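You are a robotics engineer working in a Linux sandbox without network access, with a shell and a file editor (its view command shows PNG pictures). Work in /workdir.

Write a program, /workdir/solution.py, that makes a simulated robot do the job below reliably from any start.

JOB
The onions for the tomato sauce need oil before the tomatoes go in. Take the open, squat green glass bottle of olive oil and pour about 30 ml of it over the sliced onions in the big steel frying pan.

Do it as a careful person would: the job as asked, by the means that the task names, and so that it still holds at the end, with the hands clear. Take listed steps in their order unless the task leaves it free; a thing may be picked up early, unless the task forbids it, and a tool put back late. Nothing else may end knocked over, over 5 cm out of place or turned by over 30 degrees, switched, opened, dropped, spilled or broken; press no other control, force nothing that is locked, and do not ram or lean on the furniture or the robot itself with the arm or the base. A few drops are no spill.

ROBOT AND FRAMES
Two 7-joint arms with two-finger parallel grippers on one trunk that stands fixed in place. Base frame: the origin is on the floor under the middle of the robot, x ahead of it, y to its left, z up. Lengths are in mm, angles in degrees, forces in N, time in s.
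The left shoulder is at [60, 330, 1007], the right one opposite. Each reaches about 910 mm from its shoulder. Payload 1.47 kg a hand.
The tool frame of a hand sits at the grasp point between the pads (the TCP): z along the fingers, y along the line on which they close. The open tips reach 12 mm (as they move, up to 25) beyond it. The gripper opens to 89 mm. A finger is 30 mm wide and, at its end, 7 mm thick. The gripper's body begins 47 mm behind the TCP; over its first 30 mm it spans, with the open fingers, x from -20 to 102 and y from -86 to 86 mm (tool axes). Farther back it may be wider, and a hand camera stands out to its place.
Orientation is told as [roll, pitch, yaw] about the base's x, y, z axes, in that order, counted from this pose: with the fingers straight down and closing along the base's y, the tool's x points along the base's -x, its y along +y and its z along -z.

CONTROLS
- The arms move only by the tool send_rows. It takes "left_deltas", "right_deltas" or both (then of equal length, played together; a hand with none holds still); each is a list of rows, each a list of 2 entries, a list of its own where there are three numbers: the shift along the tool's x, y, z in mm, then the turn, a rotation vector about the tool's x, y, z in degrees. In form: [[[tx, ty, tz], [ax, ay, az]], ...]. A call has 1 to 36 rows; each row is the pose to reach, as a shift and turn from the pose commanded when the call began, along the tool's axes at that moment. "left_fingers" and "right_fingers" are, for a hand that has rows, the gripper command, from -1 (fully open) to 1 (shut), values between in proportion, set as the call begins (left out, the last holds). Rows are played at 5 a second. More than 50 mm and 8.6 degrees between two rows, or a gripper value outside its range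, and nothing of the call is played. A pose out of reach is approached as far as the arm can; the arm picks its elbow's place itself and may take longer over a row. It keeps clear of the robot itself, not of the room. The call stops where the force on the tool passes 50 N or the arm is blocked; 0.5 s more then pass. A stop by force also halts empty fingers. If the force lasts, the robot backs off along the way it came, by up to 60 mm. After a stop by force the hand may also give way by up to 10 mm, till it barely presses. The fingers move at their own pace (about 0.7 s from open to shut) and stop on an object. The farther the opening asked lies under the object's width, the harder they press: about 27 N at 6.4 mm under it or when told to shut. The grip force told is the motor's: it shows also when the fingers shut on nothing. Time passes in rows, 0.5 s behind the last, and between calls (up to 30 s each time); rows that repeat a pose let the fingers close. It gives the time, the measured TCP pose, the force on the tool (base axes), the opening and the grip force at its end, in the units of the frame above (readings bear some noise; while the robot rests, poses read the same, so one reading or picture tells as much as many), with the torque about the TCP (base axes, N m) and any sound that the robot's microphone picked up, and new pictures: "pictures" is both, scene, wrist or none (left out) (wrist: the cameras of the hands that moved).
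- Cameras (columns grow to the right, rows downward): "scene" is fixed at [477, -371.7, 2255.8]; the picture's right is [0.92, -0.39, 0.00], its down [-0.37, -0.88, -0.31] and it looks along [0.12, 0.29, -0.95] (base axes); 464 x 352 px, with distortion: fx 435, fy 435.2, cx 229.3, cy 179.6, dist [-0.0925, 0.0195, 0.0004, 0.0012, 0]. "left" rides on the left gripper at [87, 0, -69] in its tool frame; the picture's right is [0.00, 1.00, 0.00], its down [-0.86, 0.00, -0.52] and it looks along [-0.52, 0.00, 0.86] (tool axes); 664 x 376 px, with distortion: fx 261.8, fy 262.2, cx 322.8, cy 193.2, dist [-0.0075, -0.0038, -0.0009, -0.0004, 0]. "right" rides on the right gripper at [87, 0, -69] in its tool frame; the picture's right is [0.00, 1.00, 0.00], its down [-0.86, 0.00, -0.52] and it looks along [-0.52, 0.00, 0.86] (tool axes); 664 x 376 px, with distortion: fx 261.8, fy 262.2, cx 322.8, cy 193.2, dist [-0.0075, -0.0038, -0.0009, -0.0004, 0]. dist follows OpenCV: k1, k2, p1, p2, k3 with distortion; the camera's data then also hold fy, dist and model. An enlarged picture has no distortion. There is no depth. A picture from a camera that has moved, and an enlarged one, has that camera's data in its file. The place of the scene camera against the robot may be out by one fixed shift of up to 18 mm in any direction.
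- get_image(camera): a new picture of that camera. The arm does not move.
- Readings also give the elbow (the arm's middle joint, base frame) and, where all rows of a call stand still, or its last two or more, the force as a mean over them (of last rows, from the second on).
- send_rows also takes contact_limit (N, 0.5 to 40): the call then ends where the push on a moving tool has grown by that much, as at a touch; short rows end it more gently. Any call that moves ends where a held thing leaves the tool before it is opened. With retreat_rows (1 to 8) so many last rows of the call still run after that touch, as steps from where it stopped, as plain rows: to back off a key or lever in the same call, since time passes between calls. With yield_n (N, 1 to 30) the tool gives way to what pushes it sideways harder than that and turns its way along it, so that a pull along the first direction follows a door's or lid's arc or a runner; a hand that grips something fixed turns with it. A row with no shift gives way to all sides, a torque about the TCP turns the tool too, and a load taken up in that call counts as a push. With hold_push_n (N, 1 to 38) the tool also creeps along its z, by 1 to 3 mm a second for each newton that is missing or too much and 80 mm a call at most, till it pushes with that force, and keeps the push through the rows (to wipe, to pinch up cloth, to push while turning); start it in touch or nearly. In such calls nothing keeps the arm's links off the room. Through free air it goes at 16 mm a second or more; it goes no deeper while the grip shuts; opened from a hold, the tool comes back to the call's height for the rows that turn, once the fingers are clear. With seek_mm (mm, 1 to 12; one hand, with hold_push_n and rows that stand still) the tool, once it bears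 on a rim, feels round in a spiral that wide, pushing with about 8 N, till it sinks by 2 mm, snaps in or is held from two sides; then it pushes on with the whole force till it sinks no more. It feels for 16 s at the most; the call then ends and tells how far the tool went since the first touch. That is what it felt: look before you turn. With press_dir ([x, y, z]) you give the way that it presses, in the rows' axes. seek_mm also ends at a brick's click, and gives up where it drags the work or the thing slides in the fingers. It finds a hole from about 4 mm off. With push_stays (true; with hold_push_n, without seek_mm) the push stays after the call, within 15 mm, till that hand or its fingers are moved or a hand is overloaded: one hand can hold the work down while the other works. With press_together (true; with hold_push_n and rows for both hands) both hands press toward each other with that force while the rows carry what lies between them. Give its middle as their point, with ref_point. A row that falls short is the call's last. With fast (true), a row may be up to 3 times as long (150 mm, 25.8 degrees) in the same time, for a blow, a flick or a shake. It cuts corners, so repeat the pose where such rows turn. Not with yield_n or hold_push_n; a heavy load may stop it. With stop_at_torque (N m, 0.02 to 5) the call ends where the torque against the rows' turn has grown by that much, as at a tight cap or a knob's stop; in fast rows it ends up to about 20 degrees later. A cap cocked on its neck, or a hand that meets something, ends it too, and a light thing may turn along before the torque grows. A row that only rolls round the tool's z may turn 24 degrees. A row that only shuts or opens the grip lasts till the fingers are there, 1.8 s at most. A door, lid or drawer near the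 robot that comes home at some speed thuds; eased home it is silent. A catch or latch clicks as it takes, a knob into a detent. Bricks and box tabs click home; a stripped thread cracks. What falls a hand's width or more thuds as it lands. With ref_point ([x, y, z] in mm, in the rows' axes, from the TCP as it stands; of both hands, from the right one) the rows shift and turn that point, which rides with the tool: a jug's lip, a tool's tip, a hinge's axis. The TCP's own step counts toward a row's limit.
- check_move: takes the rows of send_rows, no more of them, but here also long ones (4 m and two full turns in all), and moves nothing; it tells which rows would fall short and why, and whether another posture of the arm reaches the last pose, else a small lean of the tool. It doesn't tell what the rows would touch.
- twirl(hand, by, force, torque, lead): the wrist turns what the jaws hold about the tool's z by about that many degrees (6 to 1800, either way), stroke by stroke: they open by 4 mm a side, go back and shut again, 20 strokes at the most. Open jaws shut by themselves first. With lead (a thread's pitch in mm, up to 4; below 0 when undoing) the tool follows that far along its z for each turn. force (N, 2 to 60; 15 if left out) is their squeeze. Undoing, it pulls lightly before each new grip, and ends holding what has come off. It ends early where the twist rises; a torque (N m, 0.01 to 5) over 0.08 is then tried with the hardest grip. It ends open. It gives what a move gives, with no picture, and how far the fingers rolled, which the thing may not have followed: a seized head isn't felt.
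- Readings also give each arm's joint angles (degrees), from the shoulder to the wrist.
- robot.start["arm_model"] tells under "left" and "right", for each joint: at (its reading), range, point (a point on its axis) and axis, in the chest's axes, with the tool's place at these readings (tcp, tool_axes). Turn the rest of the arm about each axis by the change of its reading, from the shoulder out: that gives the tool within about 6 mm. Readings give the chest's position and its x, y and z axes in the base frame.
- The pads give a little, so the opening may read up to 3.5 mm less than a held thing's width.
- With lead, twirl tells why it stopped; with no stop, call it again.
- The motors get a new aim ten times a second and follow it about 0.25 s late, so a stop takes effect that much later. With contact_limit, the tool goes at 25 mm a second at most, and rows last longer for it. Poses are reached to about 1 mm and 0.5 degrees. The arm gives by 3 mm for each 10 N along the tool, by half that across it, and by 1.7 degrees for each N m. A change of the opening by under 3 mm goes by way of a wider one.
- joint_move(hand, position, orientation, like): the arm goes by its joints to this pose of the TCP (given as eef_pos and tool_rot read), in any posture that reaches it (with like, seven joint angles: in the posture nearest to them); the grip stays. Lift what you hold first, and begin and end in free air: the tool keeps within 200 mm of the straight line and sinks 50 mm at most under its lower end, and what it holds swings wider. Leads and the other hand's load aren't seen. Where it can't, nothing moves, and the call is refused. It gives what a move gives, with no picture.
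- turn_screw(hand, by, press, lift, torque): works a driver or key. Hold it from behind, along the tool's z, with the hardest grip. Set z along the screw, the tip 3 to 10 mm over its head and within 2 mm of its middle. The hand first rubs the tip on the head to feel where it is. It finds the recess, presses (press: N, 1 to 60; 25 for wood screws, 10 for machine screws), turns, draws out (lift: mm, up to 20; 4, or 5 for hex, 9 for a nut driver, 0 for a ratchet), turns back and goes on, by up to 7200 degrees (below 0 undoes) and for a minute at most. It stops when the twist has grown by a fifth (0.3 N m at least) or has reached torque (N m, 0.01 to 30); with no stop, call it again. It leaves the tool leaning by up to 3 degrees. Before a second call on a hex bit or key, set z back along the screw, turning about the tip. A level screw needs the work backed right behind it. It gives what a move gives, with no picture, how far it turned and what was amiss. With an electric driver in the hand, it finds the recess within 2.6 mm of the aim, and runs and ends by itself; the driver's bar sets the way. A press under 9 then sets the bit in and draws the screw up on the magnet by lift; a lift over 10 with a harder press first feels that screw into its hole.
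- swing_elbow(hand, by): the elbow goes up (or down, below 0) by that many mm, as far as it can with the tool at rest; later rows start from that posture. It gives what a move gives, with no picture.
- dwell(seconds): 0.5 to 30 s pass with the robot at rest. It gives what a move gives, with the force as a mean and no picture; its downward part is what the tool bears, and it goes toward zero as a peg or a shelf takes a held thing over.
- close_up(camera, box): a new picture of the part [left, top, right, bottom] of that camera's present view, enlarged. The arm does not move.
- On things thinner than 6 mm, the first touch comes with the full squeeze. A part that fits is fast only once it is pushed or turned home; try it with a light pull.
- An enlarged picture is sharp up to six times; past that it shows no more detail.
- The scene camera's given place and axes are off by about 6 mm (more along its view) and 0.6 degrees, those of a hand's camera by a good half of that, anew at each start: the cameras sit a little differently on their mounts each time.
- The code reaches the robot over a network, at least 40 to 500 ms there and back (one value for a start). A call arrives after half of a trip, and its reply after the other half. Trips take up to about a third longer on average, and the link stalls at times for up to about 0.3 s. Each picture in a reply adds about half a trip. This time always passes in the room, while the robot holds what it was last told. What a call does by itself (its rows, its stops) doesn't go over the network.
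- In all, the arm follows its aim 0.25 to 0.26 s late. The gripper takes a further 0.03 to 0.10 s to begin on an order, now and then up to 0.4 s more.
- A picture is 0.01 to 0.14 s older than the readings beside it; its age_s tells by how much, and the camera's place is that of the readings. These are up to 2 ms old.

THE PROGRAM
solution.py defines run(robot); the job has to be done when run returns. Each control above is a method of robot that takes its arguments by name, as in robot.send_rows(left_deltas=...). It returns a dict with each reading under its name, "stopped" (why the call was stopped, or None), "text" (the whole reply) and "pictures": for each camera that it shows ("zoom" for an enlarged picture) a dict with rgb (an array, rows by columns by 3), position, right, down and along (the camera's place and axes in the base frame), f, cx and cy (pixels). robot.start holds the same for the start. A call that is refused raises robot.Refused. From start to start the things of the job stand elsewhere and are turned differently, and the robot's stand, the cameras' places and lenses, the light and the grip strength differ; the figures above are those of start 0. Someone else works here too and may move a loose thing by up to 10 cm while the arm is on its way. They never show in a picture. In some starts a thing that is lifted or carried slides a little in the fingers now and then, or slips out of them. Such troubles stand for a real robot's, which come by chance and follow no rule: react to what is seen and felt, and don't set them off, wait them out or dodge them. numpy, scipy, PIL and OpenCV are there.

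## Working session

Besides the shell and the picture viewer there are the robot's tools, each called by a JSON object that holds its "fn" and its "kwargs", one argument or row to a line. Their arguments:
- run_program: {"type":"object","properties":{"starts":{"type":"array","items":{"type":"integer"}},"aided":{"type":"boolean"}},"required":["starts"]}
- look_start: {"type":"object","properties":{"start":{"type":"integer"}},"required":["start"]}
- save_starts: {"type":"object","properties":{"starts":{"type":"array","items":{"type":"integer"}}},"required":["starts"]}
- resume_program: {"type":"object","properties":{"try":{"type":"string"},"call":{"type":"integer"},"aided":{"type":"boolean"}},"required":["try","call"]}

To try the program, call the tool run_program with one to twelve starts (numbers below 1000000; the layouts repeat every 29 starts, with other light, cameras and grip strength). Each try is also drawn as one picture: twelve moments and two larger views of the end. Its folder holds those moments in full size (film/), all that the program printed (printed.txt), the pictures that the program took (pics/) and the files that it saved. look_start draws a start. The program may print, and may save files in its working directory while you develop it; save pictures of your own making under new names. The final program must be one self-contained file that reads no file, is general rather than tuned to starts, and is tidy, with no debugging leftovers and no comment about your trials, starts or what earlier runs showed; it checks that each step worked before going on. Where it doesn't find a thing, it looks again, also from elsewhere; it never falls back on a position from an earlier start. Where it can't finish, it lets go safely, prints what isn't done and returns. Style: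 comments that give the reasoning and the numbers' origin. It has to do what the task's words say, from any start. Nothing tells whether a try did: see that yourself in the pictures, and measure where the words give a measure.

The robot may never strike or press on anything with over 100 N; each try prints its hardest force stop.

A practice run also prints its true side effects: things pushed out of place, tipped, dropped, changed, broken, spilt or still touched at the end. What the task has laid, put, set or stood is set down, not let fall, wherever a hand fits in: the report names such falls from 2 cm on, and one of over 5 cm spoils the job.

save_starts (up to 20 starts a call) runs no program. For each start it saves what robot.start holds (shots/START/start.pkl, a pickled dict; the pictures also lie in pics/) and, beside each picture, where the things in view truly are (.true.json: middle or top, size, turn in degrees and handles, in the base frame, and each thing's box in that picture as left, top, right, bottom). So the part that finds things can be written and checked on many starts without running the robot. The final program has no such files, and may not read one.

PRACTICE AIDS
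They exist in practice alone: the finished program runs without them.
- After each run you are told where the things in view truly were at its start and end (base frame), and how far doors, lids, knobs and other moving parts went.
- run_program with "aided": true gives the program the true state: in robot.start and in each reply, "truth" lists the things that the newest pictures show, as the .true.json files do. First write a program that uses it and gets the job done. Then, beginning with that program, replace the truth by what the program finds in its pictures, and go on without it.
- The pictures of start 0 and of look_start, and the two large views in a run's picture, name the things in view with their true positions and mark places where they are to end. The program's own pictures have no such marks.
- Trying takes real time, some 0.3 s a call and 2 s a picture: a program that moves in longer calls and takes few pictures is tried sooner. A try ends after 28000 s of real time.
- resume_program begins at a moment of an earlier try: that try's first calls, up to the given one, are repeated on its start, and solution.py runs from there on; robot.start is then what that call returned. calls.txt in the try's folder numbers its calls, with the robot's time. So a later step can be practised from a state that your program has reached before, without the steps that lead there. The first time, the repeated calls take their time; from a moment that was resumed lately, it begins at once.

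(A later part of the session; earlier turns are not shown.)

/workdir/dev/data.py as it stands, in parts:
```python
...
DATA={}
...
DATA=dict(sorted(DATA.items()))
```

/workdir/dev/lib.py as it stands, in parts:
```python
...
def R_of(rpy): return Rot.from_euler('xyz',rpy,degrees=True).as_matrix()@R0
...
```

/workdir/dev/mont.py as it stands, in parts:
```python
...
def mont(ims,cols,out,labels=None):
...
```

```bash
cd /workdir; ls; ls dev runs; cat dev/lib.py; cat dev/e1.py; cat dev/e2.py
```

```text
dev
pics
runs
shots
solution.py
start0
dev:
cam.py
data.py
e1.py
e2.py
k2.py
k3.py
k4.py
kin.py
lib.py
m.png
m0.png
m1.png
m2.png
mont.py
t1.py
v.py
vis.py

runs:
003_start30
004_start30
005_start30
006_start30
007_start30
008_start0
008_start1
008_start2
009_start2
010_start0
010_start14
010_start22
010_start23
010_start25
010_start28
010_start3
010_start31
010_start4
010_start5
import numpy as np, cv2, pickle
from scipy.spatial.transform import Rotation as Rot, Slerp
R0=np.diag([-1.,1,-1])
def R_of(rpy): return Rot.from_euler('xyz',rpy,degrees=True).as_matrix()@R0
def rpy_of(R): return Rot.from_matrix(R@R0.T).as_euler('xyz',degrees=True)
def rv(axis,deg):
    a=np.array(axis,float); return Rot.from_rotvec(a/np.linalg.norm(a)*np.radians(deg)).as_matrix()
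def side_R(head,down,roll=0):
    "fingers toward heading, 'down' degrees under level, camera on top"
    h,d=np.radians([head,down])
    z=np.array([np.cos(h)*np.cos(d),np.sin(h)*np.cos(d),-np.sin(d)])
    x=np.array([np.cos(h)*np.sin(d),np.sin(h)*np.sin(d),np.cos(d)])
    return np.c_[x,np.cross(z,x),z]@rv([0,0,1],roll)
class Arm:
    def __init__(s,robot,hand):
        s.r=robot;s.h=hand;s.last=robot.start;s.sync()
    def sync(s):
        s.p=np.array(s.last[s.h+'_eef_pos'],float);s.R=R_of(s.last[s.h+'_tool_rot'])
    def rows(s,poses):
        return [[list(map(float,s.R.T@(p-s.p))),list(map(float,Rot.from_matrix(s.R.T@R).as_rotvec(degrees=True)))] for p,R in poses]
    def play(s,poses,fingers=None,**kw):
        pics=kw.pop('pictures',None)
        for i in range(0,len(poses),36):
            ch=poses[i:i+36]
            a={s.h+'_deltas':s.rows(ch)}
            if fingers is not None:a[s.h+'_fingers']=fingers
            if pics and i+36>=len(poses):a['pictures']=pics
            s.last=s.r.send_rows(**a,**kw)
            if s.last['stopped']:
                print('STOP',s.last['stopped']);s.sync();return s.last
            s.p,s.R=ch[-1]
        return s.last
    def line(s,p,R=None,mm=35,deg=6,p0=None,R0=None):
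        p0=s.p if p0 is None else p0; R0=s.R if R0 is None else R0
        p=np.array(p,float);R=R0 if R is None else R
        v=Rot.from_matrix(R0.T@R).as_rotvec()
        n=int(max(1,np.ceil(max(np.linalg.norm(p-p0)/mm,np.degrees(np.linalg.norm(v))/deg))))
        return [(p0+(p-p0)*k/n,R0@Rot.from_rotvec(v*k/n).as_matrix()) for k in range(1,n+1)]
    def go(s,p,R=None,mm=35,deg=6,**kw):
        return s.play(s.line(p,R,mm,deg),**kw)
    def show(s,tag=''):
        L=s.last;h=s.h
        print(tag,'t',L['time'],'p',L[h+'_eef_pos'],'err',(np.array(L[h+'_eef_pos'])-s.p).round(1),'rot',L[h+'_tool_rot'],'F',L[h+'_contact_force'],'T',L[h+'_torque'],'w',L[h+'_width'],'g',L[h+'_grasp_force'],'q',L[h+'_joint angles'])
def tb(r):
    l=[t for t in r.get('truth',[]) if 'bottle' in t['name']]
    return l[0] if l else None
def rel(a):
    t=tb(a.last)
    if t:
        R=R_of(a.last['right_tool_rot']);print('   bottle',t['centre'],t['tilt'],t['yaw'],'in tool',(R.T@(np.array(t['centre'])-a.last['right_eef_pos'])).round(1))
def weigh(a,s=10):
    a.last=a.r.dwell(seconds=s);print('   t',a.last['time'],'mean F',a.last['right_mean force'],'w',a.last['right_width']);return np.array(a.last['right_mean force'])
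def st(a,tag=''):
    t=tb(a.last);L=a.last
    s=f"{tag} t{L['time']} w{L['right_width']} g{L['right_grasp_force']} T{np.linalg.norm(L['right_torque']):.2f}"
    if t:
        R=R_of(L['right_tool_rot']);s+=f" tilt{t['tilt']} {(R.T@(np.array(t['centre'])-L['right_eef_pos'])).round(1)}"
    print(s)
def play2(a,l,pa,pl,**kw):
    pics=kw.pop('pictures',None)
    for i in range(0,len(pa),36):
        k={'pictures':pics} if pics and i+36>=len(pa) else {}
        r=a.r.send_rows(right_deltas=a.rows(pa[i:i+36]),left_deltas=l.rows(pl[i:i+36]),**k,**kw)
        a.last=l.last=r
        if r['stopped']:
            print('STOP',r['stopped']);a.sync();l.sync();return r
        a.p,a.R=pa[i:i+36][-1];l.p,l.R=pl[i:i+36][-1]
    return r
def st2(a,l,tag=''):
    t=tb(a.last);L=a.last
    s=f"{tag} t{L['time']} w{L['right_width']} Fr{L['right_contact_force']} Fl{L['left_contact_force']} Tr{np.linalg.norm(L['right_torque']):.2f} e{np.linalg.norm(L['right_eef_pos']-a.p):.1f} {np.linalg.norm(L['left_eef_pos']-l.p):.1f}"
    if t:
        R=R_of(L['right_tool_rot']);s+=f" tilt{t['tilt']} {(side_R(0,20)@R.T@(np.array(t['centre'])-L['right_eef_pos'])).round(1)}"
    print(s)
class Pair:
    def __init__(s,a,l,neck,head):
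        s.a,s.l=a,l;s.s=np.r_[neck,head,0.]
    def B(s,x):return rv([0,0,1],x[3])@rv([1,0,0],x[4])
    def go(s,neck,head,tilt,mm=15,deg=2,**kw):
        x1=np.r_[neck,head,tilt].astype(float);d=x1-s.s
        n=int(max(1,np.ceil(max(np.linalg.norm(d[:3])/mm,np.abs(d[3:]).max()/deg))))
        B0=s.B(s.s);P=[[],[]]
        for k in list(range(1,n+1))+[n]:
            u=k/n;x=s.s+d*(3*u*u-2*u**3);M=s.B(x)@B0.T
            for j,h in enumerate((s.a,s.l)):P[j].append((x[:3]+M@(h.p-s.s[:3]),M@h.R))
        r=play2(s.a,s.l,*P,**kw);s.s=x1
        if r['stopped']: st2(s.a,s.l);raise StopIteration
def weigh2(a,s=10):
    r=a.r.dwell(seconds=s);F=np.array(r['right_mean force'])+r['left_mean force'];print('   t',r['time'],'sum',F.round(2),'left',r['left_mean force']);return F
def run(robot):
    try: run2(robot)
    except StopIteration: pass
def run2(robot):
    a=Arm(robot,'right');l=Arm(robot,'left')
    b=np.array(tb(robot.start)['centre']);c=b+[-78,430,-1065]
    a.go(a.p,a.R@rv([0,0,1],-robot.start['right_joint angles'][6]),deg=8)
    a.go([480,-380,1330],side_R(0,30))
    l.go(l.p,l.R@rv([0,0,1],robot.start['left_joint angles'][6]),deg=8);l.show()
    l.go([450,200,1300],side_R(25,35));l.show()
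    l.go([560,130,1220],side_R(0,0),fingers=-.2);l.show()
    R=side_R(5,20)
    g=b+[0,0,72]
    a.go(g-R[:,2]*90+[0,0,30],R,pictures='wrist')
    b=np.array(tb(a.last)['centre']);g=b+[0,0,71]
    a.go(g-R[:,2]*50,mm=15)
    a.play(a.line(g-R[:,2]*6,mm=8)+[(g-R[:,2]*6,R)]*2)
    a.play([(a.p,a.R)]*6,fingers=1,pictures='wrist');st2(a,l,'grip')
    Rl=side_R(-30,0);under=np.r_[b[:2],1140]-12*Rl[:,2]
    l.go(under-Rl[:,2]*90+[0,0,0],Rl,mm=20);l.show()
    a.go(a.p+[0,0,15],mm=3)
    a.go(a.p+[0,0,167],mm=15,pictures='both');st2(a,l,'up')
    l.play(l.line(under,mm=12)+[(under,Rl)]*2,pictures='both');l.show()
    l.go(l.p+[0,0,20],mm=1,contact_limit=15,pictures='scene');a.last=l.last;st2(a,l,'touch');l.show()
    w0=weigh2(a,10)[2]
    P=Pair(a,l,g+[0,0,182],5)
    P.go(c+[0,0,1305],40,0,pictures='both');st2(a,l,'pan');a.show();l.show()
    for ang,z in ((20,1280),(40,1245),(60,1195),(75,1160)):
        P.go(c+[0,0,z],40,ang,pictures='both');st2(a,l,ang)
    a.show();l.show()
    weigh2(a,30)
    for ang,z in ((60,1195),(40,1245),(0,1305)):
        P.go(c+[0,0,z],40,ang,pictures='scene');st2(a,l,ang)
    P.go(g+[0,0,182],5,0,pictures='scene');st2(a,l,'back')
def run(robot):
    a=Arm(robot,'right');l=Arm(robot,'left');S=robot.start
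    n=8
    play2(a,l,[(a.p,a.R@rv([0,0,1],-S['right_joint angles'][6]*k/n)) for k in range(1,n+1)],[(l.p,l.R@rv([0,0,1],S['left_joint angles'][6]*k/n)) for k in range(1,n+1)])
    def look(y,az):return np.array([60+400*np.cos(np.radians(az)),y+400*np.sin(np.radians(az)),1340]),side_R(az,28)
    def both(A,L,**kw):
        A=a.line(*A,mm=45,deg=8);L=l.line(*L,mm=45,deg=8);m=max(len(A),len(L))+2
        return play2(a,l,A+A[-1:]*(m-len(A)),L+L[-1:]*(m-len(L)),**kw)
    D={}
    r=both(look(-330,5),look(330,-15),pictures='wrist');D['look']=r
    b=np.array(tb(r)['centre']);R=side_R(5,20)
    r=both((b+[-140,-12,130],R),look(330,10),pictures='wrist');D['near']=r
    b=np.array(tb(r)['centre'])
    r=both((b+[-25,-2,130],R),([480,330,1300],side_R(50,30)),pictures='wrist');D['top']=r
    pickle.dump(D,open('data.pkl','wb'))
    print([tb(D[k])['centre'] for k in D])
```

```bash
cd /workdir; cat dev/vis.py dev/t1.py dev/data.py dev/cam.py dev/v.py dev/mont.py
```

```text
import cv2
import numpy as np
from scipy.optimize import least_squares, minimize
from scipy.ndimage import map_coordinates
UP=np.array([0,0,1.])
BODY = np.array([[55, 54], [72, 54], [85, 51], [100, 44], [115, 35], [130, 25], [140, 18]],float)
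NECK = np.array([[153, 17.5], [159, 17.5], [164, 17.5], [169, 17.5]])
BORE=14.5
PAN_RADIUS=191
def project(pic, points):
    d = np.asarray(points, float) - pic["position"]
    depth = np.maximum(d @ pic["along"], 1.0)
    x, y = d @ pic["right"] / depth, d @ pic["down"] / depth
    return np.stack([pic["f"]*x+pic["cx"], pic["fy"]*y+pic["cy"]], -1)
class View:
    def __init__(self,pic):
        self.K=np.array([[pic['f'],0,pic['cx']],[0,pic.get('fy',pic['f']),pic['cy']],[0,0,1]])
        h,w=pic['rgb'].shape[:2]
        mx,my=cv2.initUndistortRectifyMap(self.K,np.array(pic.get('dist',np.zeros(5)),float),None,self.K,(w,h),cv2.CV_32FC1)
        rgb=cv2.remap(pic['rgb'].astype(np.float32),mx,my,cv2.INTER_LINEAR,borderMode=cv2.BORDER_REPLICATE)
        self.rgb=rgb
        self.origin=np.array(pic['position'],float);self.axes=np.array([pic['right'],pic['down'],pic['along']],float)
        v,u=np.mgrid[:h,:w]
        self.rays=np.dstack([u,v,np.ones_like(u)])@np.linalg.inv(self.K).T@self.axes
        r,g,b=np.log(cv2.GaussianBlur(rgb,(0,0),.7)+4).transpose(2,0,1)
        self.green=g-r-np.median(g-r);self.yellow=g-b-np.median(g-b);self.light=b-np.median(b)
        self.body=ramp(self.yellow,.2,.5)*ramp(self.green,-.25,-.15)*ramp(self.green,.5,.4)
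        self.neck=ramp(self.green,.06,.19)*ramp(self.yellow,-.15,-.05)*ramp(self.light,-1.3,-.8)*ramp(rgb[...,0],252,242)
    def pixels(self,P):
        q=(P-self.origin)@self.axes.T@self.K.T
        return q[...,:2]/np.maximum(q[...,2:],1)
    def sample(self,im,P,out=0.):
        uv=self.pixels(P);return map_coordinates(im,[uv[...,1],uv[...,0]],order=1,cval=out)
def ramp(x,a,b):return np.clip((x-a)/(b-a),0,1)
def gaps(view,rays,foot,profile):
    slope=rays[:,:2]/np.minimum(rays[:,2:],-1e-3)
    at=view.origin[:2]-foot[:2]+slope[None]*(foot[2]+profile[:,0]-view.origin[2])[:,None,None]
    return np.linalg.norm(at,axis=2)-profile[:,1:]
def fit_bottle(views,foot,parts=('body','neck'),stages=(4,1.5)):
    for soft in stages:
        T=[]
        for v in views:
            rays=v.rays.reshape(-1,3)
            for n in parts:
                prof=BODY if n=='body' else NECK
                st=7 if n=='body' else 1
                to=foot+UP*prof[:,0].mean()-v.origin;dist=np.linalg.norm(to)
                i=np.flatnonzero(rays@to/np.linalg.norm(rays,axis=1)>dist*np.cos(np.arctan((prof[0,1]*1.6+20)/dist)))[::st]
                g=gaps(v,rays[i],foot,prof).min(0)
                i=i[g<4*soft+2]
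                if n=='body':
                    # not the neck, and not the label side
                    i=i[gaps(v,rays[i],foot,np.array([[140,24],[155,24],[170,24]])).min(0)>0]
                    i=i[gaps(v,rays[i],foot,np.array([[40,54],[64,54]])).argmin(0)>0]
                T.append((v,n,rays[i],getattr(v,n).ravel()[i]))
        def terms(f):
            o=[]
            for v,n,r,m in T:
                g=gaps(v,r,f,BODY if n=='body' else NECK)
                c=.5-.5*np.tanh(g.min(0)/soft)
                if n=='neck':c=c*(.5+.5*np.tanh((g.max(0)+17.5-BORE)/soft))
                o.append((c,m))
            return o
        foot=least_squares(lambda f:np.concatenate([(c-m)/np.sqrt(len(c)+1) for c,m in terms(f)]),foot,x_scale=5,ftol=1e-5).x
    return foot,[round(float(np.corrcoef(c,m)[0,1]),2) for c,m in terms(foot)]
from vis import *
from data import *
import time
np.set_printoptions(suppress=True,linewidth=200,precision=1)
for s,D in DATA.items():
    t=time.time()
    V=[View(D[k]['pictures']['right']) for k in ('look','near','top')]
    o=[]
    for vs,parts in (([0],('body','neck')),([1],('body','neck')),([2],('body','neck')),([1,2],('neck',)),([1,2],('body','neck'))):
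        f,c=fit_bottle([V[i] for i in vs],D['foot']+[5,3,-5],parts);o.append(f-D['foot'])
    print(s,*o,c,round(time.time()-t,1))
import pickle,glob,numpy as np
DATA={}
for f in glob.glob('/workdir/runs/010_start*/**/data.pkl',recursive=True):
    s=int(f.split('start')[1].split('/')[0]);D=pickle.load(open(f,'rb'))
    b=np.array([t for t in D['top']['truth'] if 'oil bottle' in t['name']][0]['centre'])
    D['foot']=b-[0,0,85];D['pan']=b[:2]+[42-93.3,529.3-58.3];DATA[s]=D
DATA=dict(sorted(DATA.items()))
import json,cv2,numpy as np
def load(f):
    c=json.load(open(f.replace('.png','.json'))); c={k:(np.array(v) if isinstance(v,list) else v) for k,v in c.items()}
    c['rgb']=cv2.imread(f)[:,:,::-1].copy(); return c
def proj(c,P):
    d=np.asarray(P,float)-c['position']; z=d@c['along']; x=d@c['right']/z;y=d@c['down']/z
    if 'dist' in c:
        k1,k2,p1,p2,k3=c['dist'];r=x*x+y*y;g=1+k1*r+k2*r*r+k3*r**3
        x,y=x*g+2*p1*x*y+p2*(r+2*x*x),y*g+p1*(r+2*y*y)+2*p2*x*y
    return np.stack([c['f']*x+c['cx'],c.get('fy',c['f'])*y+c['cy']],-1)
def circ(c,r,n=72):
    t=np.linspace(0,2*np.pi,n,endpoint=False);return np.array(c)+r*np.c_[np.cos(t),np.sin(t),0*t]
import sys,glob
from mont import *
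d=glob.glob(f'/workdir/runs/{sys.argv[1]}_*')[0]
f=[]
for p in sys.argv[3:]: f+=sorted(glob.glob(f'{d}/pics/{p}*.png'))
mont([cv2.imread(i) for i in f],int(sys.argv[2]),'/workdir/dev/m.png',[i.split('/')[-1] for i in f])
import cv2,sys,numpy as np
def mont(ims,cols,out,labels=None):
    h=max(i.shape[0] for i in ims); w=max(i.shape[1] for i in ims)
    rows=(len(ims)+cols-1)//cols
    M=np.zeros((rows*h,cols*w,3),np.uint8)
    for k,i in enumerate(ims):
        i=i.copy()
        if labels: cv2.putText(i,str(labels[k]),(4,18),0,.6,(0,255,255),2)
        M[k//cols*h:k//cols*h+i.shape[0],k%cols*w:k%cols*w+i.shape[1]]=i
    cv2.imwrite(out,M)
```

```bash
cd /workdir; cat dev/kin.py dev/k2.py dev/k3.py dev/k4.py
```

```text
from lib import *
d=pickle.load(open('/workdir/shots/0/start.pkl','rb'))
class Kin:
    def __init__(s,hand):
        m=d['arm_model'][hand]; s.m=m; s.q0=np.array(m['at']); s.rng=np.array(m['range']); s.c=np.array([0,0,1007.])
    def fk(s,q):
        m=s.m;R=np.eye(3);t=np.zeros(3);P=[];A=[]
        for i in range(7):
            p=np.array(m['point'][i]);a=np.array(m['axis'][i])
            P.append(R@p+t+s.c);A.append(R@a)
            Ri=rv(a,q[i]-s.q0[i]); t=t+R@(p-Ri@p);R=R@Ri
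        return R@np.array(m['tcp'])+t+s.c,R@np.array(m['tool_axes']).T,np.array(P),np.array(A)
    def ik(s,p,R,q,n=60):
        q=np.array(q,float)
        for i in range(n):
            pp,RR,P,A=s.fk(q)
            e=np.r_[(p-pp)/300,Rot.from_matrix(R@RR.T).as_rotvec()]
            if np.linalg.norm(e)<1e-4:break
            J=np.r_[np.cross(A,pp-P).T/300,A.T]
            dq=J.T@np.linalg.solve(J@J.T+1e-3*np.eye(6),e)
            dq*=min(1,.2/np.abs(dq).max())
            q=np.clip(q+np.degrees(dq),s.rng[:,0],s.rng[:,1])
        return q,np.linalg.norm(e)
from kin import *
np.set_printoptions(suppress=True,linewidth=200)
kl=Kin('left');kr=Kin('right')
def hands(neck,head,tilt,D,pr=20):
    B=rv([0,0,1],head)@rv([1,0,0],tilt)
    Rr=side_R(0,pr);Rl=side_R(-D,0)
    return (neck+B@(-6*Rr[:,2]),B@Rr),(neck+B@(np.array([0,0,-170])-12*Rl[:,2]),B@Rl)
def ikn(k,p,R,q):
    q=np.array(q,float)
    for i in range(6):
        q[2]*=.8;q,e=k.ik(p,R,q)
    return q,e
if __name__=='__main__':
  for D in (35,50):
    for s in (1,-1):
        ql=[40,60,0,40,140*s,30,-140*s];qr=[0,0,0,110,0,-10,0]
        print('D',D,s)
        for neck,h,t in [([690,-240,1310],8,0),([670,-100,1310],20,0),([650,40,1310],32,0),([630,150,1300],40,0),([635,160,1270],40,20),([640,160,1230],40,40),([640,160,1180],40,60),([640,160,1130],40,85)]:
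            r,l=hands(np.array(neck,float),h,t,D)
            qr,er=ikn(kr,*r,qr);ql,el=ikn(kl,*l,ql)
            print(neck,t,'R',qr.round(),round(er,3),'L',ql.round(),round(el,3),kl.fk(ql)[2][[3,5]].round().tolist())
from k2 import *
class Sim(Arm):
    def __init__(s,k,q): s.k=k;s.q=np.array(q,float);s.p,s.R=k.fk(s.q)[:2];s.log=[]
    def play(s,poses,**kw):
        s.e=0
        for p,R in poses:
            s.q,e=s.k.ik(p,R,s.q);s.e=max(s.e,e);s.p,s.R=p,R;s.log.append(s.q)
    def show(s,t=''):print(t,s.q.round(),round(s.e,3),s.k.fk(s.q)[2][[3,5]].round().tolist())
if __name__=='__main__':
    S=pickle.load(open('../shots/2/start.pkl','rb'))
    l=Sim(kl,S['left_joint angles'])
    l.go(l.p,l.R@rv([0,0,1],S['left_joint angles'][6]),deg=8);l.show()
    l.go([450,200,1300],side_R(25,35));l.show()
    l.go([560,130,1220],side_R(0,0));l.show()
    l.go([580,-215,1141],side_R(-30,0));l.show()
    l.go([658,-262,1141],side_R(-30,0));l.show()
from k3 import *
def swing(s):
    for i in range(300):
        pp,RR,P,A=s.k.fk(s.q);J=np.r_[np.cross(A,pp-P).T/300,A.T];n=np.linalg.svd(J)[2][-1]
        dz=s.k.fk(s.q+n)[2][3,2]-P[3,2]
        if abs(dz)<.03:break
        s.q,e=s.k.ik(s.p,s.R,s.q+n*np.sign(dz))
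def pair(a,l,x0,x1,D=35):
    x0=np.array(x0,float);x1=np.array(x1,float)
    H=[hands((x0+(x1-x0)*u)[:3],*(x0+(x1-x0)*u)[3:],D) for u in np.linspace(0,1,20)]
    a.play([h[0] for h in H]);l.play([h[1] for h in H]);print(x1);a.show('   R');l.show('   L')
for st_,b in ((2,[668,-268]),(1,[718,-268])):
    S=pickle.load(open(f'../shots/{st_}/start.pkl','rb'))
    l=Sim(kl,S['left_joint angles']);a=Sim(kr,S['right_joint angles'])
    l.go(l.p,l.R@rv([0,0,1],S['left_joint angles'][6]),deg=8);l.show()
    l.go([480,330,1300],side_R(50,30));l.show()
    l.go([560,330,1260],side_R(45,0));l.show();swing(l);l.show('sw')
    l.go([580,130,1220],side_R(0,0));l.show();swing(l);l.show('sw')
    a.go(a.p,a.R@rv([0,0,1],-S['right_joint angles'][6]),deg=8)
    a.go([480,-380,1330],side_R(0,30));a.go([*b,1135],side_R(5,20));a.show()
    r,ll=hands(np.r_[b,1318.],5,0,35);a.go(*r);l.go(*ll);l.show()
    c=np.array(b)+[-78,430]
    X=[[*b,1318,5,0],[*c,1305,40,0],[*c,1245,40,40],[*c,1140,40,85]]
    for i in range(3):pair(a,l,X[i],X[i+1])
```

```bash
cd /workdir/dev; cat > t2.py <<'E'
from data import *
from mont import *
ims=[];lab=[]
for s in (0,4,22):
    D=DATA[s]
    for k,h in (('look','right'),('look','left'),('near','right')):
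        ims.append(D[k]['pictures'][h]['rgb'][:,:,::-1]);lab.append(f'{s} {k} {h}')
for s in (0,4,22):
    ims.append(DATA[s]['top']['pictures']['right']['rgb'][:,:,::-1]);lab.append(f'{s} top')
mont(ims,3,'m.png',lab)
print(DATA[0]['look']['pictures']['right'].keys())
E
python t2.py; cat ../runs/009_start2/printed.txt
```

```text
dict_keys(['position', 'right', 'down', 'along', 'f', 'cx', 'cy', 'fy', 'dist', 'model', 'age_s', 'rgb'])
 t 11.6 p [299.2, 112.9, 1286.7] err [-0.5 -0.4 -0.4] rot [0.0, 0.0, 138.2] F [0.5, 0.2, 0.3] T [-0.03, -0.04, -0.03] w 89.0 g 0.0 q [22.6, -14.3, 14.0, 75.6, 3.9, 118.2, -3.8]
 t 15.1 p [449.1, 200.0, 1299.6] err [-0.9  0.  -0.4] rot [0.1, 55.0, -154.9] F [0.3, 0.8, 0.2] T [-0.01, -0.03, 0.01] w 89.0 g 0.0 q [-2.6, -36.5, 26.6, 113.0, -26.4, 63.4, 53.8]
 t 18.1 p [559.6, 130.1, 1220.3] err [-0.4  0.1  0.3] rot [-158.0, 89.9, 22.1] F [-0.6, 0.5, -0.7] T [-0.03, 0.01, 0.01] w 52.6 g 0.0 q [-67.2, -67.6, 54.0, 135.5, -50.9, -32.8, 101.5]
grip t25.7 w35.6 Fr[0.6, -2.2, 2.6] Fl[-0.4, 0.2, 0.2] Tr0.09 e0.8 0.6 tilt0 [  6.3  -0.7 -73. ]
 t 29.9 p [580.5, -214.8, 1141.3] err [0.8 2.2 1.3] rot [83.4, 89.7, -126.4] F [-1.4, 2.9, 0.0] T [-0.04, 0.02, -0.01] w 55.1 g 0.1 q [-81.0, -75.1, 79.5, 96.6, -30.4, -31.0, 106.7]
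up t35.2 w35.6 Fr[-0.1, 0.1, -8.9] Fl[0.6, -0.4, 0.4] Tr0.04 e1.4 1.6 tilt0 [  7.1  -0.5 -73.9]
 t 38.6 p [657.8, -262.5, 1140.1] err [ 0.2 -0.5  0.1] rot [69.8, 89.8, -140.1] F [0.7, -0.4, 0.6] T [-0.01, 0.0, -0.02] w 52.6 g 0.0 q [-101.2, -69.3, 94.7, 66.1, -34.3, -17.6, 104.3]
STOP stopped in row 20 (left hand): the force on the tool changed by as much as was asked; the commanded pose now lies on the row's line, as far along as the tool got
touch t43.8 w35.6 Fr[1.2, 0.1, -2.1] Fl[-0.3, -0.5, -5.8] Tr0.05 e9.4 0.0 tilt0 [  6.3  -1.  -73.4]
 t 43.8 p [657.1, -263.1, 1155.8] err [0. 0. 0.] rot [-156.9, 89.6, -6.8] F [-0.3, -0.5, -5.8] T [-0.01, -0.1, -0.03] w 52.6 g 0.0 q [-101.9, -66.9, 96.7, 64.8, -35.9, -16.5, 102.7]
   t 54.4 sum [ 0.01 -0.08 -8.4 ] left [-0.68, -0.69, -2.39]
pan t61.2 w35.2 Fr[1.3, -0.9, 0.8] Fl[-1.3, 1.0, -10.5] Tr0.07 e11.9 1.9 tilt0 [  4.3  -0.1 -76.9]
 t 61.2 p [587.0, 157.9, 1318.9] err [ 1.3 -0.5 11.8] rot [0.2, 70.6, -139.9] F [1.3, -0.9, 0.8] T [0.02, 0.0, -0.07] w 35.2 g 27.6 q [15.3, 14.0, 31.4, 81.8, -29.0, 16.9, 23.0]
 t 61.2 p [579.0, 160.9, 1141.4] err [ 0.7  1.1 -1.4] rot [144.2, 89.9, -30.8] F [-1.3, 1.0, -10.5] T [-0.14, -0.19, 0.09] w 53.2 g 0.8 q [-73.7, -78.8, 64.7, 143.4, -34.2, -36.3, 99.1]
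20 t64.1 w34.6 Fr[2.9, -2.9, 1.1] Fl[-2.6, 2.6, -9.8] Tr0.13 e12.3 2.8 tilt19 [  4.1  -1.4 -77.1]
40 t67.1 w34.6 Fr[4.6, -3.3, 0.6] Fl[-4.1, 3.3, -9.1] Tr0.11 e12.5 2.7 tilt39 [  3.8  -0.8 -77.2]
60 t70.0 w34.6 Fr[5.6, -4.3, -3.3] Fl[-5.6, 5.2, -5.4] Tr0.27 e12.0 4.6 tilt59 [  4.4  -0.8 -77. ]
75 t72.5 w35.2 Fr[4.2, -6.0, -5.5] Fl[-5.5, 5.0, -3.9] Tr0.25 e14.4 5.0 tilt72 [  1.7  -2.8 -74.1]
 t 72.5 p [592.2, 153.0, 1173.4] err [ 5.2 -3.9 12.9] rot [-85.5, 14.8, 149.8] F [4.2, -6.0, -5.5] T [-0.21, -0.14, -0.01] w 35.2 g 27.7 q [-18.7, 46.0, 80.5, 107.2, 6.3, -23.3, 24.2]
 t 72.5 p [479.8, 280.2, 1127.0] err [-0.5  3.7  3.3] rot [-54.9, 15.6, 129.7] F [-5.5, 5.0, -3.9] T [-0.25, -0.14, 0.05] w 52.0 g 0.1 q [-80.2, -66.3, 47.4, 119.3, -125.9, -54.2, 99.5]
   t 103.2 sum [ 0.    0.03 -8.46] left [-4.43, 4.89, -3.58]
60 t105.6 w35.2 Fr[3.0, -4.7, -2.9] Fl[-3.7, 3.1, -5.9] Tr0.10 e11.3 4.4 tilt58 [  2.4  -2.3 -74.2]
40 t108.5 w35.2 Fr[2.9, -3.2, -0.5] Fl[-3.8, 3.7, -8.5] Tr0.17 e10.5 3.1 tilt38 [  2.6  -1.2 -74. ]
0 t113.3 w35.2 Fr[0.7, -1.9, -2.6] Fl[-1.3, 1.1, -5.4] Tr0.03 e10.8 1.5 tilt2 [  1.7  -0.7 -73.8]
back t120.3 w35.2 Fr[1.3, -0.1, -1.2] Fl[-2.5, 0.2, -7.6] Tr0.09 e9.7 0.8 tilt2 [  2.   -1.1 -73.6]
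```

View /workdir/dev/m.png

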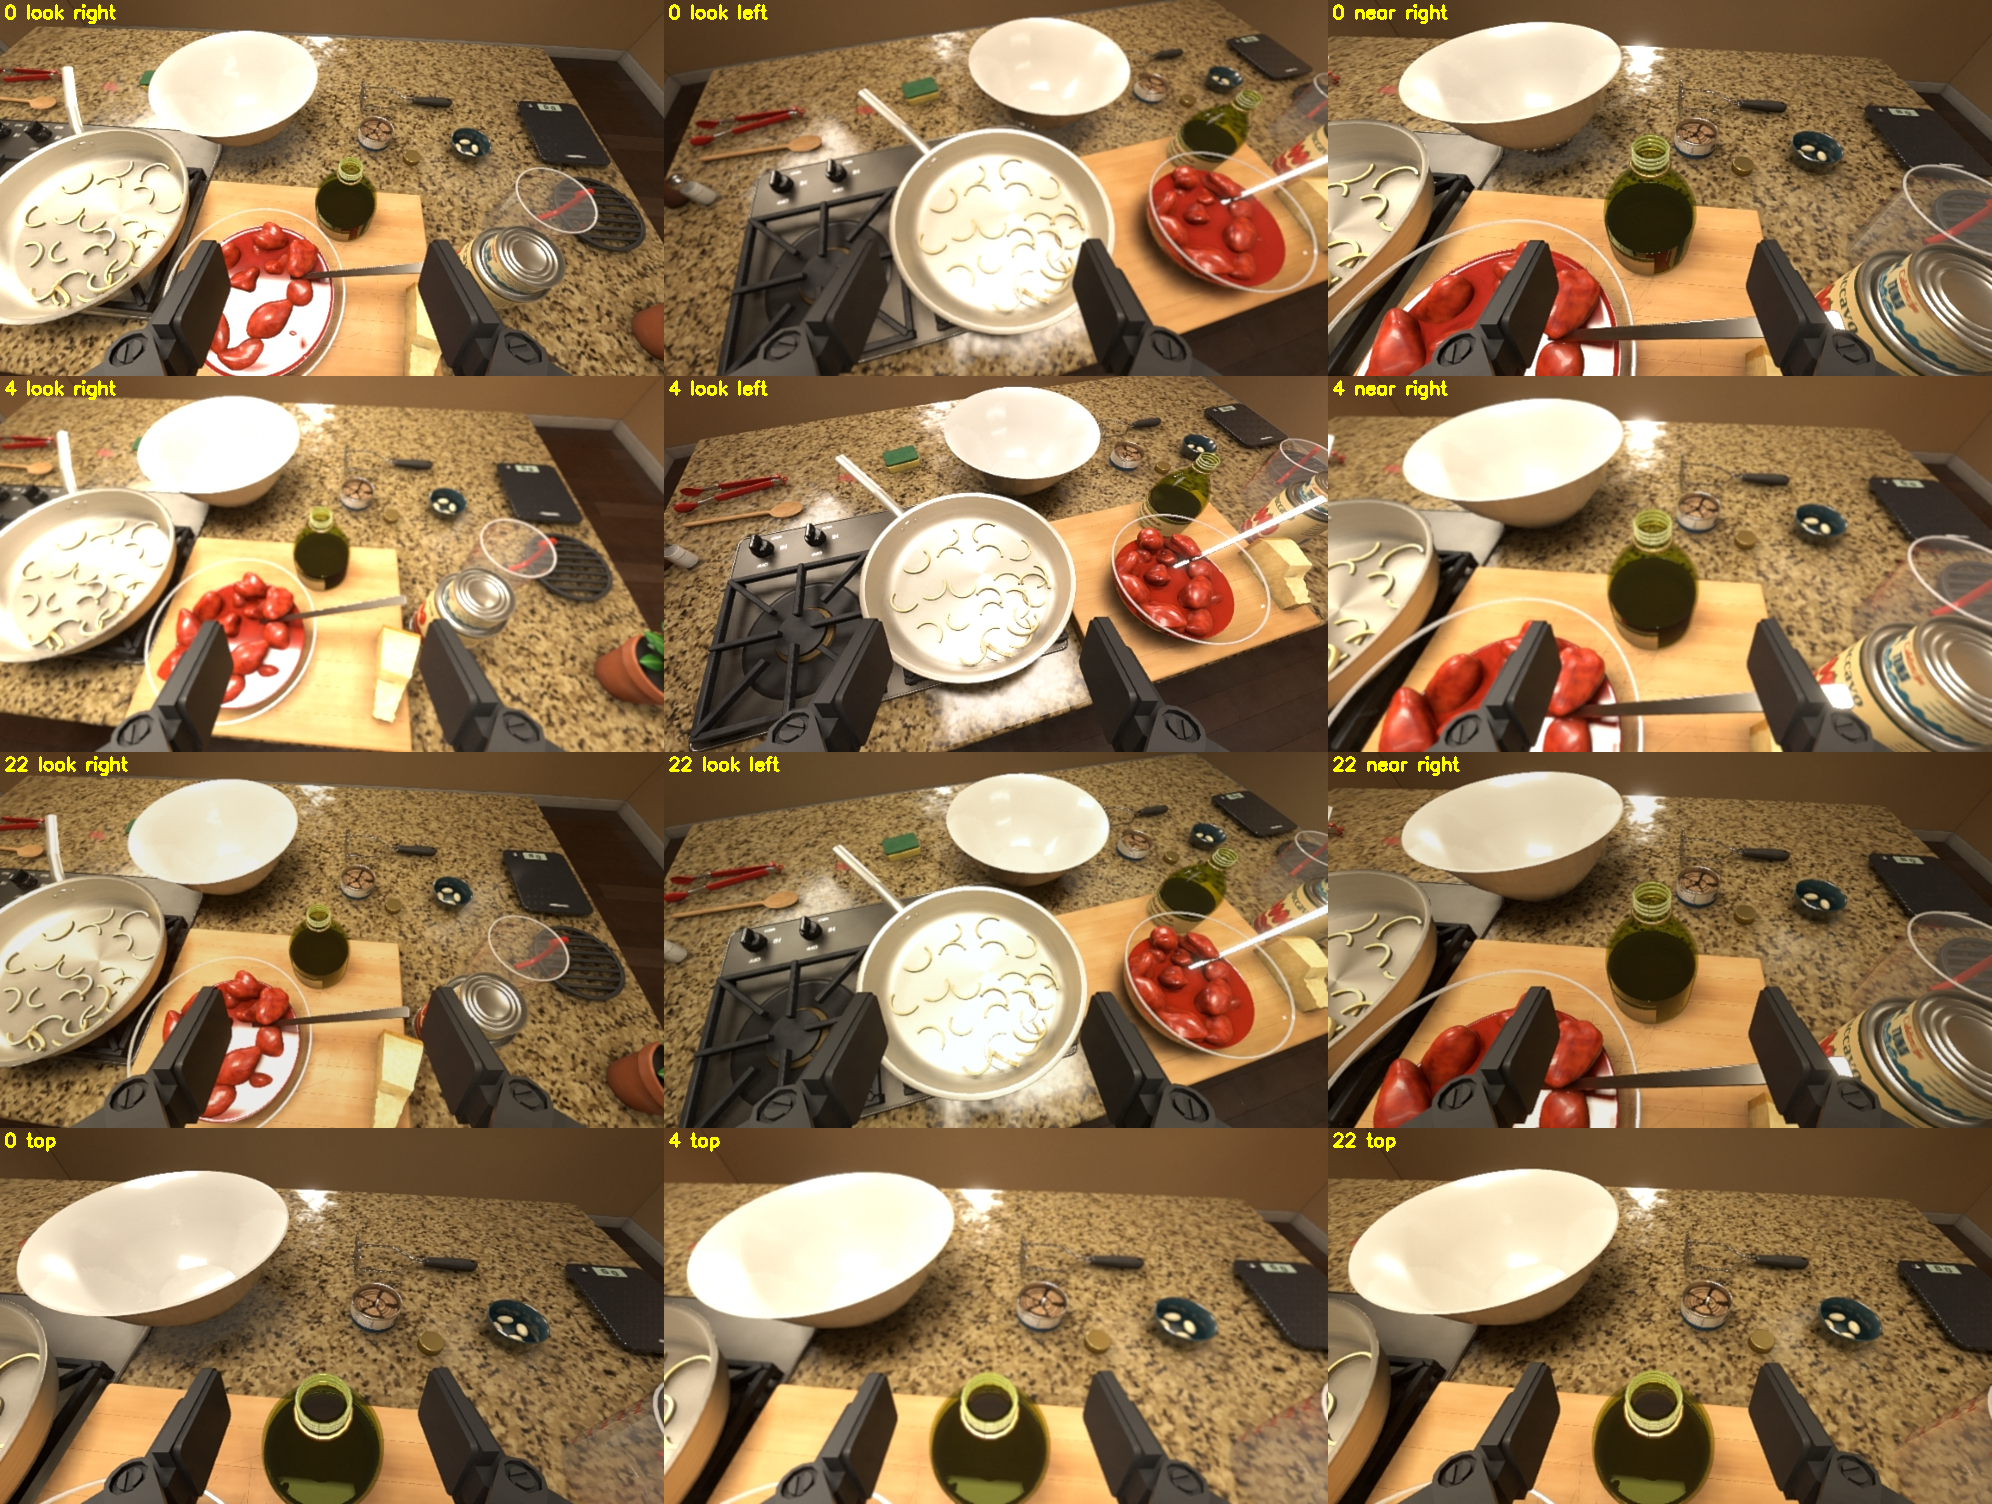

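```bash
cd /workdir/dev; cat > t2.py <<'E'
from data import *
from mont import *
from lib import *
ims=[];lab=[]
for s in (0,4,22):
    D=DATA[s]
    r=D['top'];p=r['pictures']['right'];R=R_of(r['right_tool_rot']);t=np.array(r['right_eef_pos'])
    print(s,(R.T@(np.array(p['position'])-t)).round(1),(np.array([p['right'],p['down'],p['along']])@R).round(3).tolist(),r['right_width'],p['f'],p['cx'],p['cy'])
    im=np.mean([D[k]['pictures']['right']['rgb'] for k in ('look','near','top')],0)
    im=(255*(im/255)**.6).astype(np.uint8)[220:376,110:540,::-1]
    im=cv2.resize(im,None,fx=4,fy=4,interpolation=cv2.INTER_CUBIC)
    for sg in (1,-1):
        for P in [(15,44.5,12),(-15,44.5,12),(15,51.5,12),(15,44.5,-20),(-15,44.5,-20)]:
            W=t+R@(np.array(P)*[1,sg,1]);d=W-p['position'];u=p['f']*(d@p['right'])/(d@p['along'])+p['cx'];v=p['fy']*(d@p['down'])/(d@p['along'])+p['cy']
            cv2.circle(im,(int((u-110+.5)*4),int((v-220+.5)*4)),4,(0,0,255),-1)
    ims.append(im);lab.append(s)
mont(ims,1,'m.png',lab)
E
python t2.py
```

```text
0 [ 86.5   0.6 -70. ] [[-0.002, 1.0, -0.001], [-0.857, -0.003, -0.516], [-0.516, -0.0, 0.857]] 88.8 261.8 322.8 193.2
4 [ 87.    0.2 -68.9] [[-0.001, 1.0, -0.001], [-0.857, -0.002, -0.515], [-0.515, 0.001, 0.857]] 88.7 261.8 322.8 193.2
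22 [ 86.9   0.7 -69.1] [[-0.001, 1.0, -0.001], [-0.856, -0.001, -0.517], [-0.517, 0.0, 0.856]] 88.8 261.8 322.8 193.2
```

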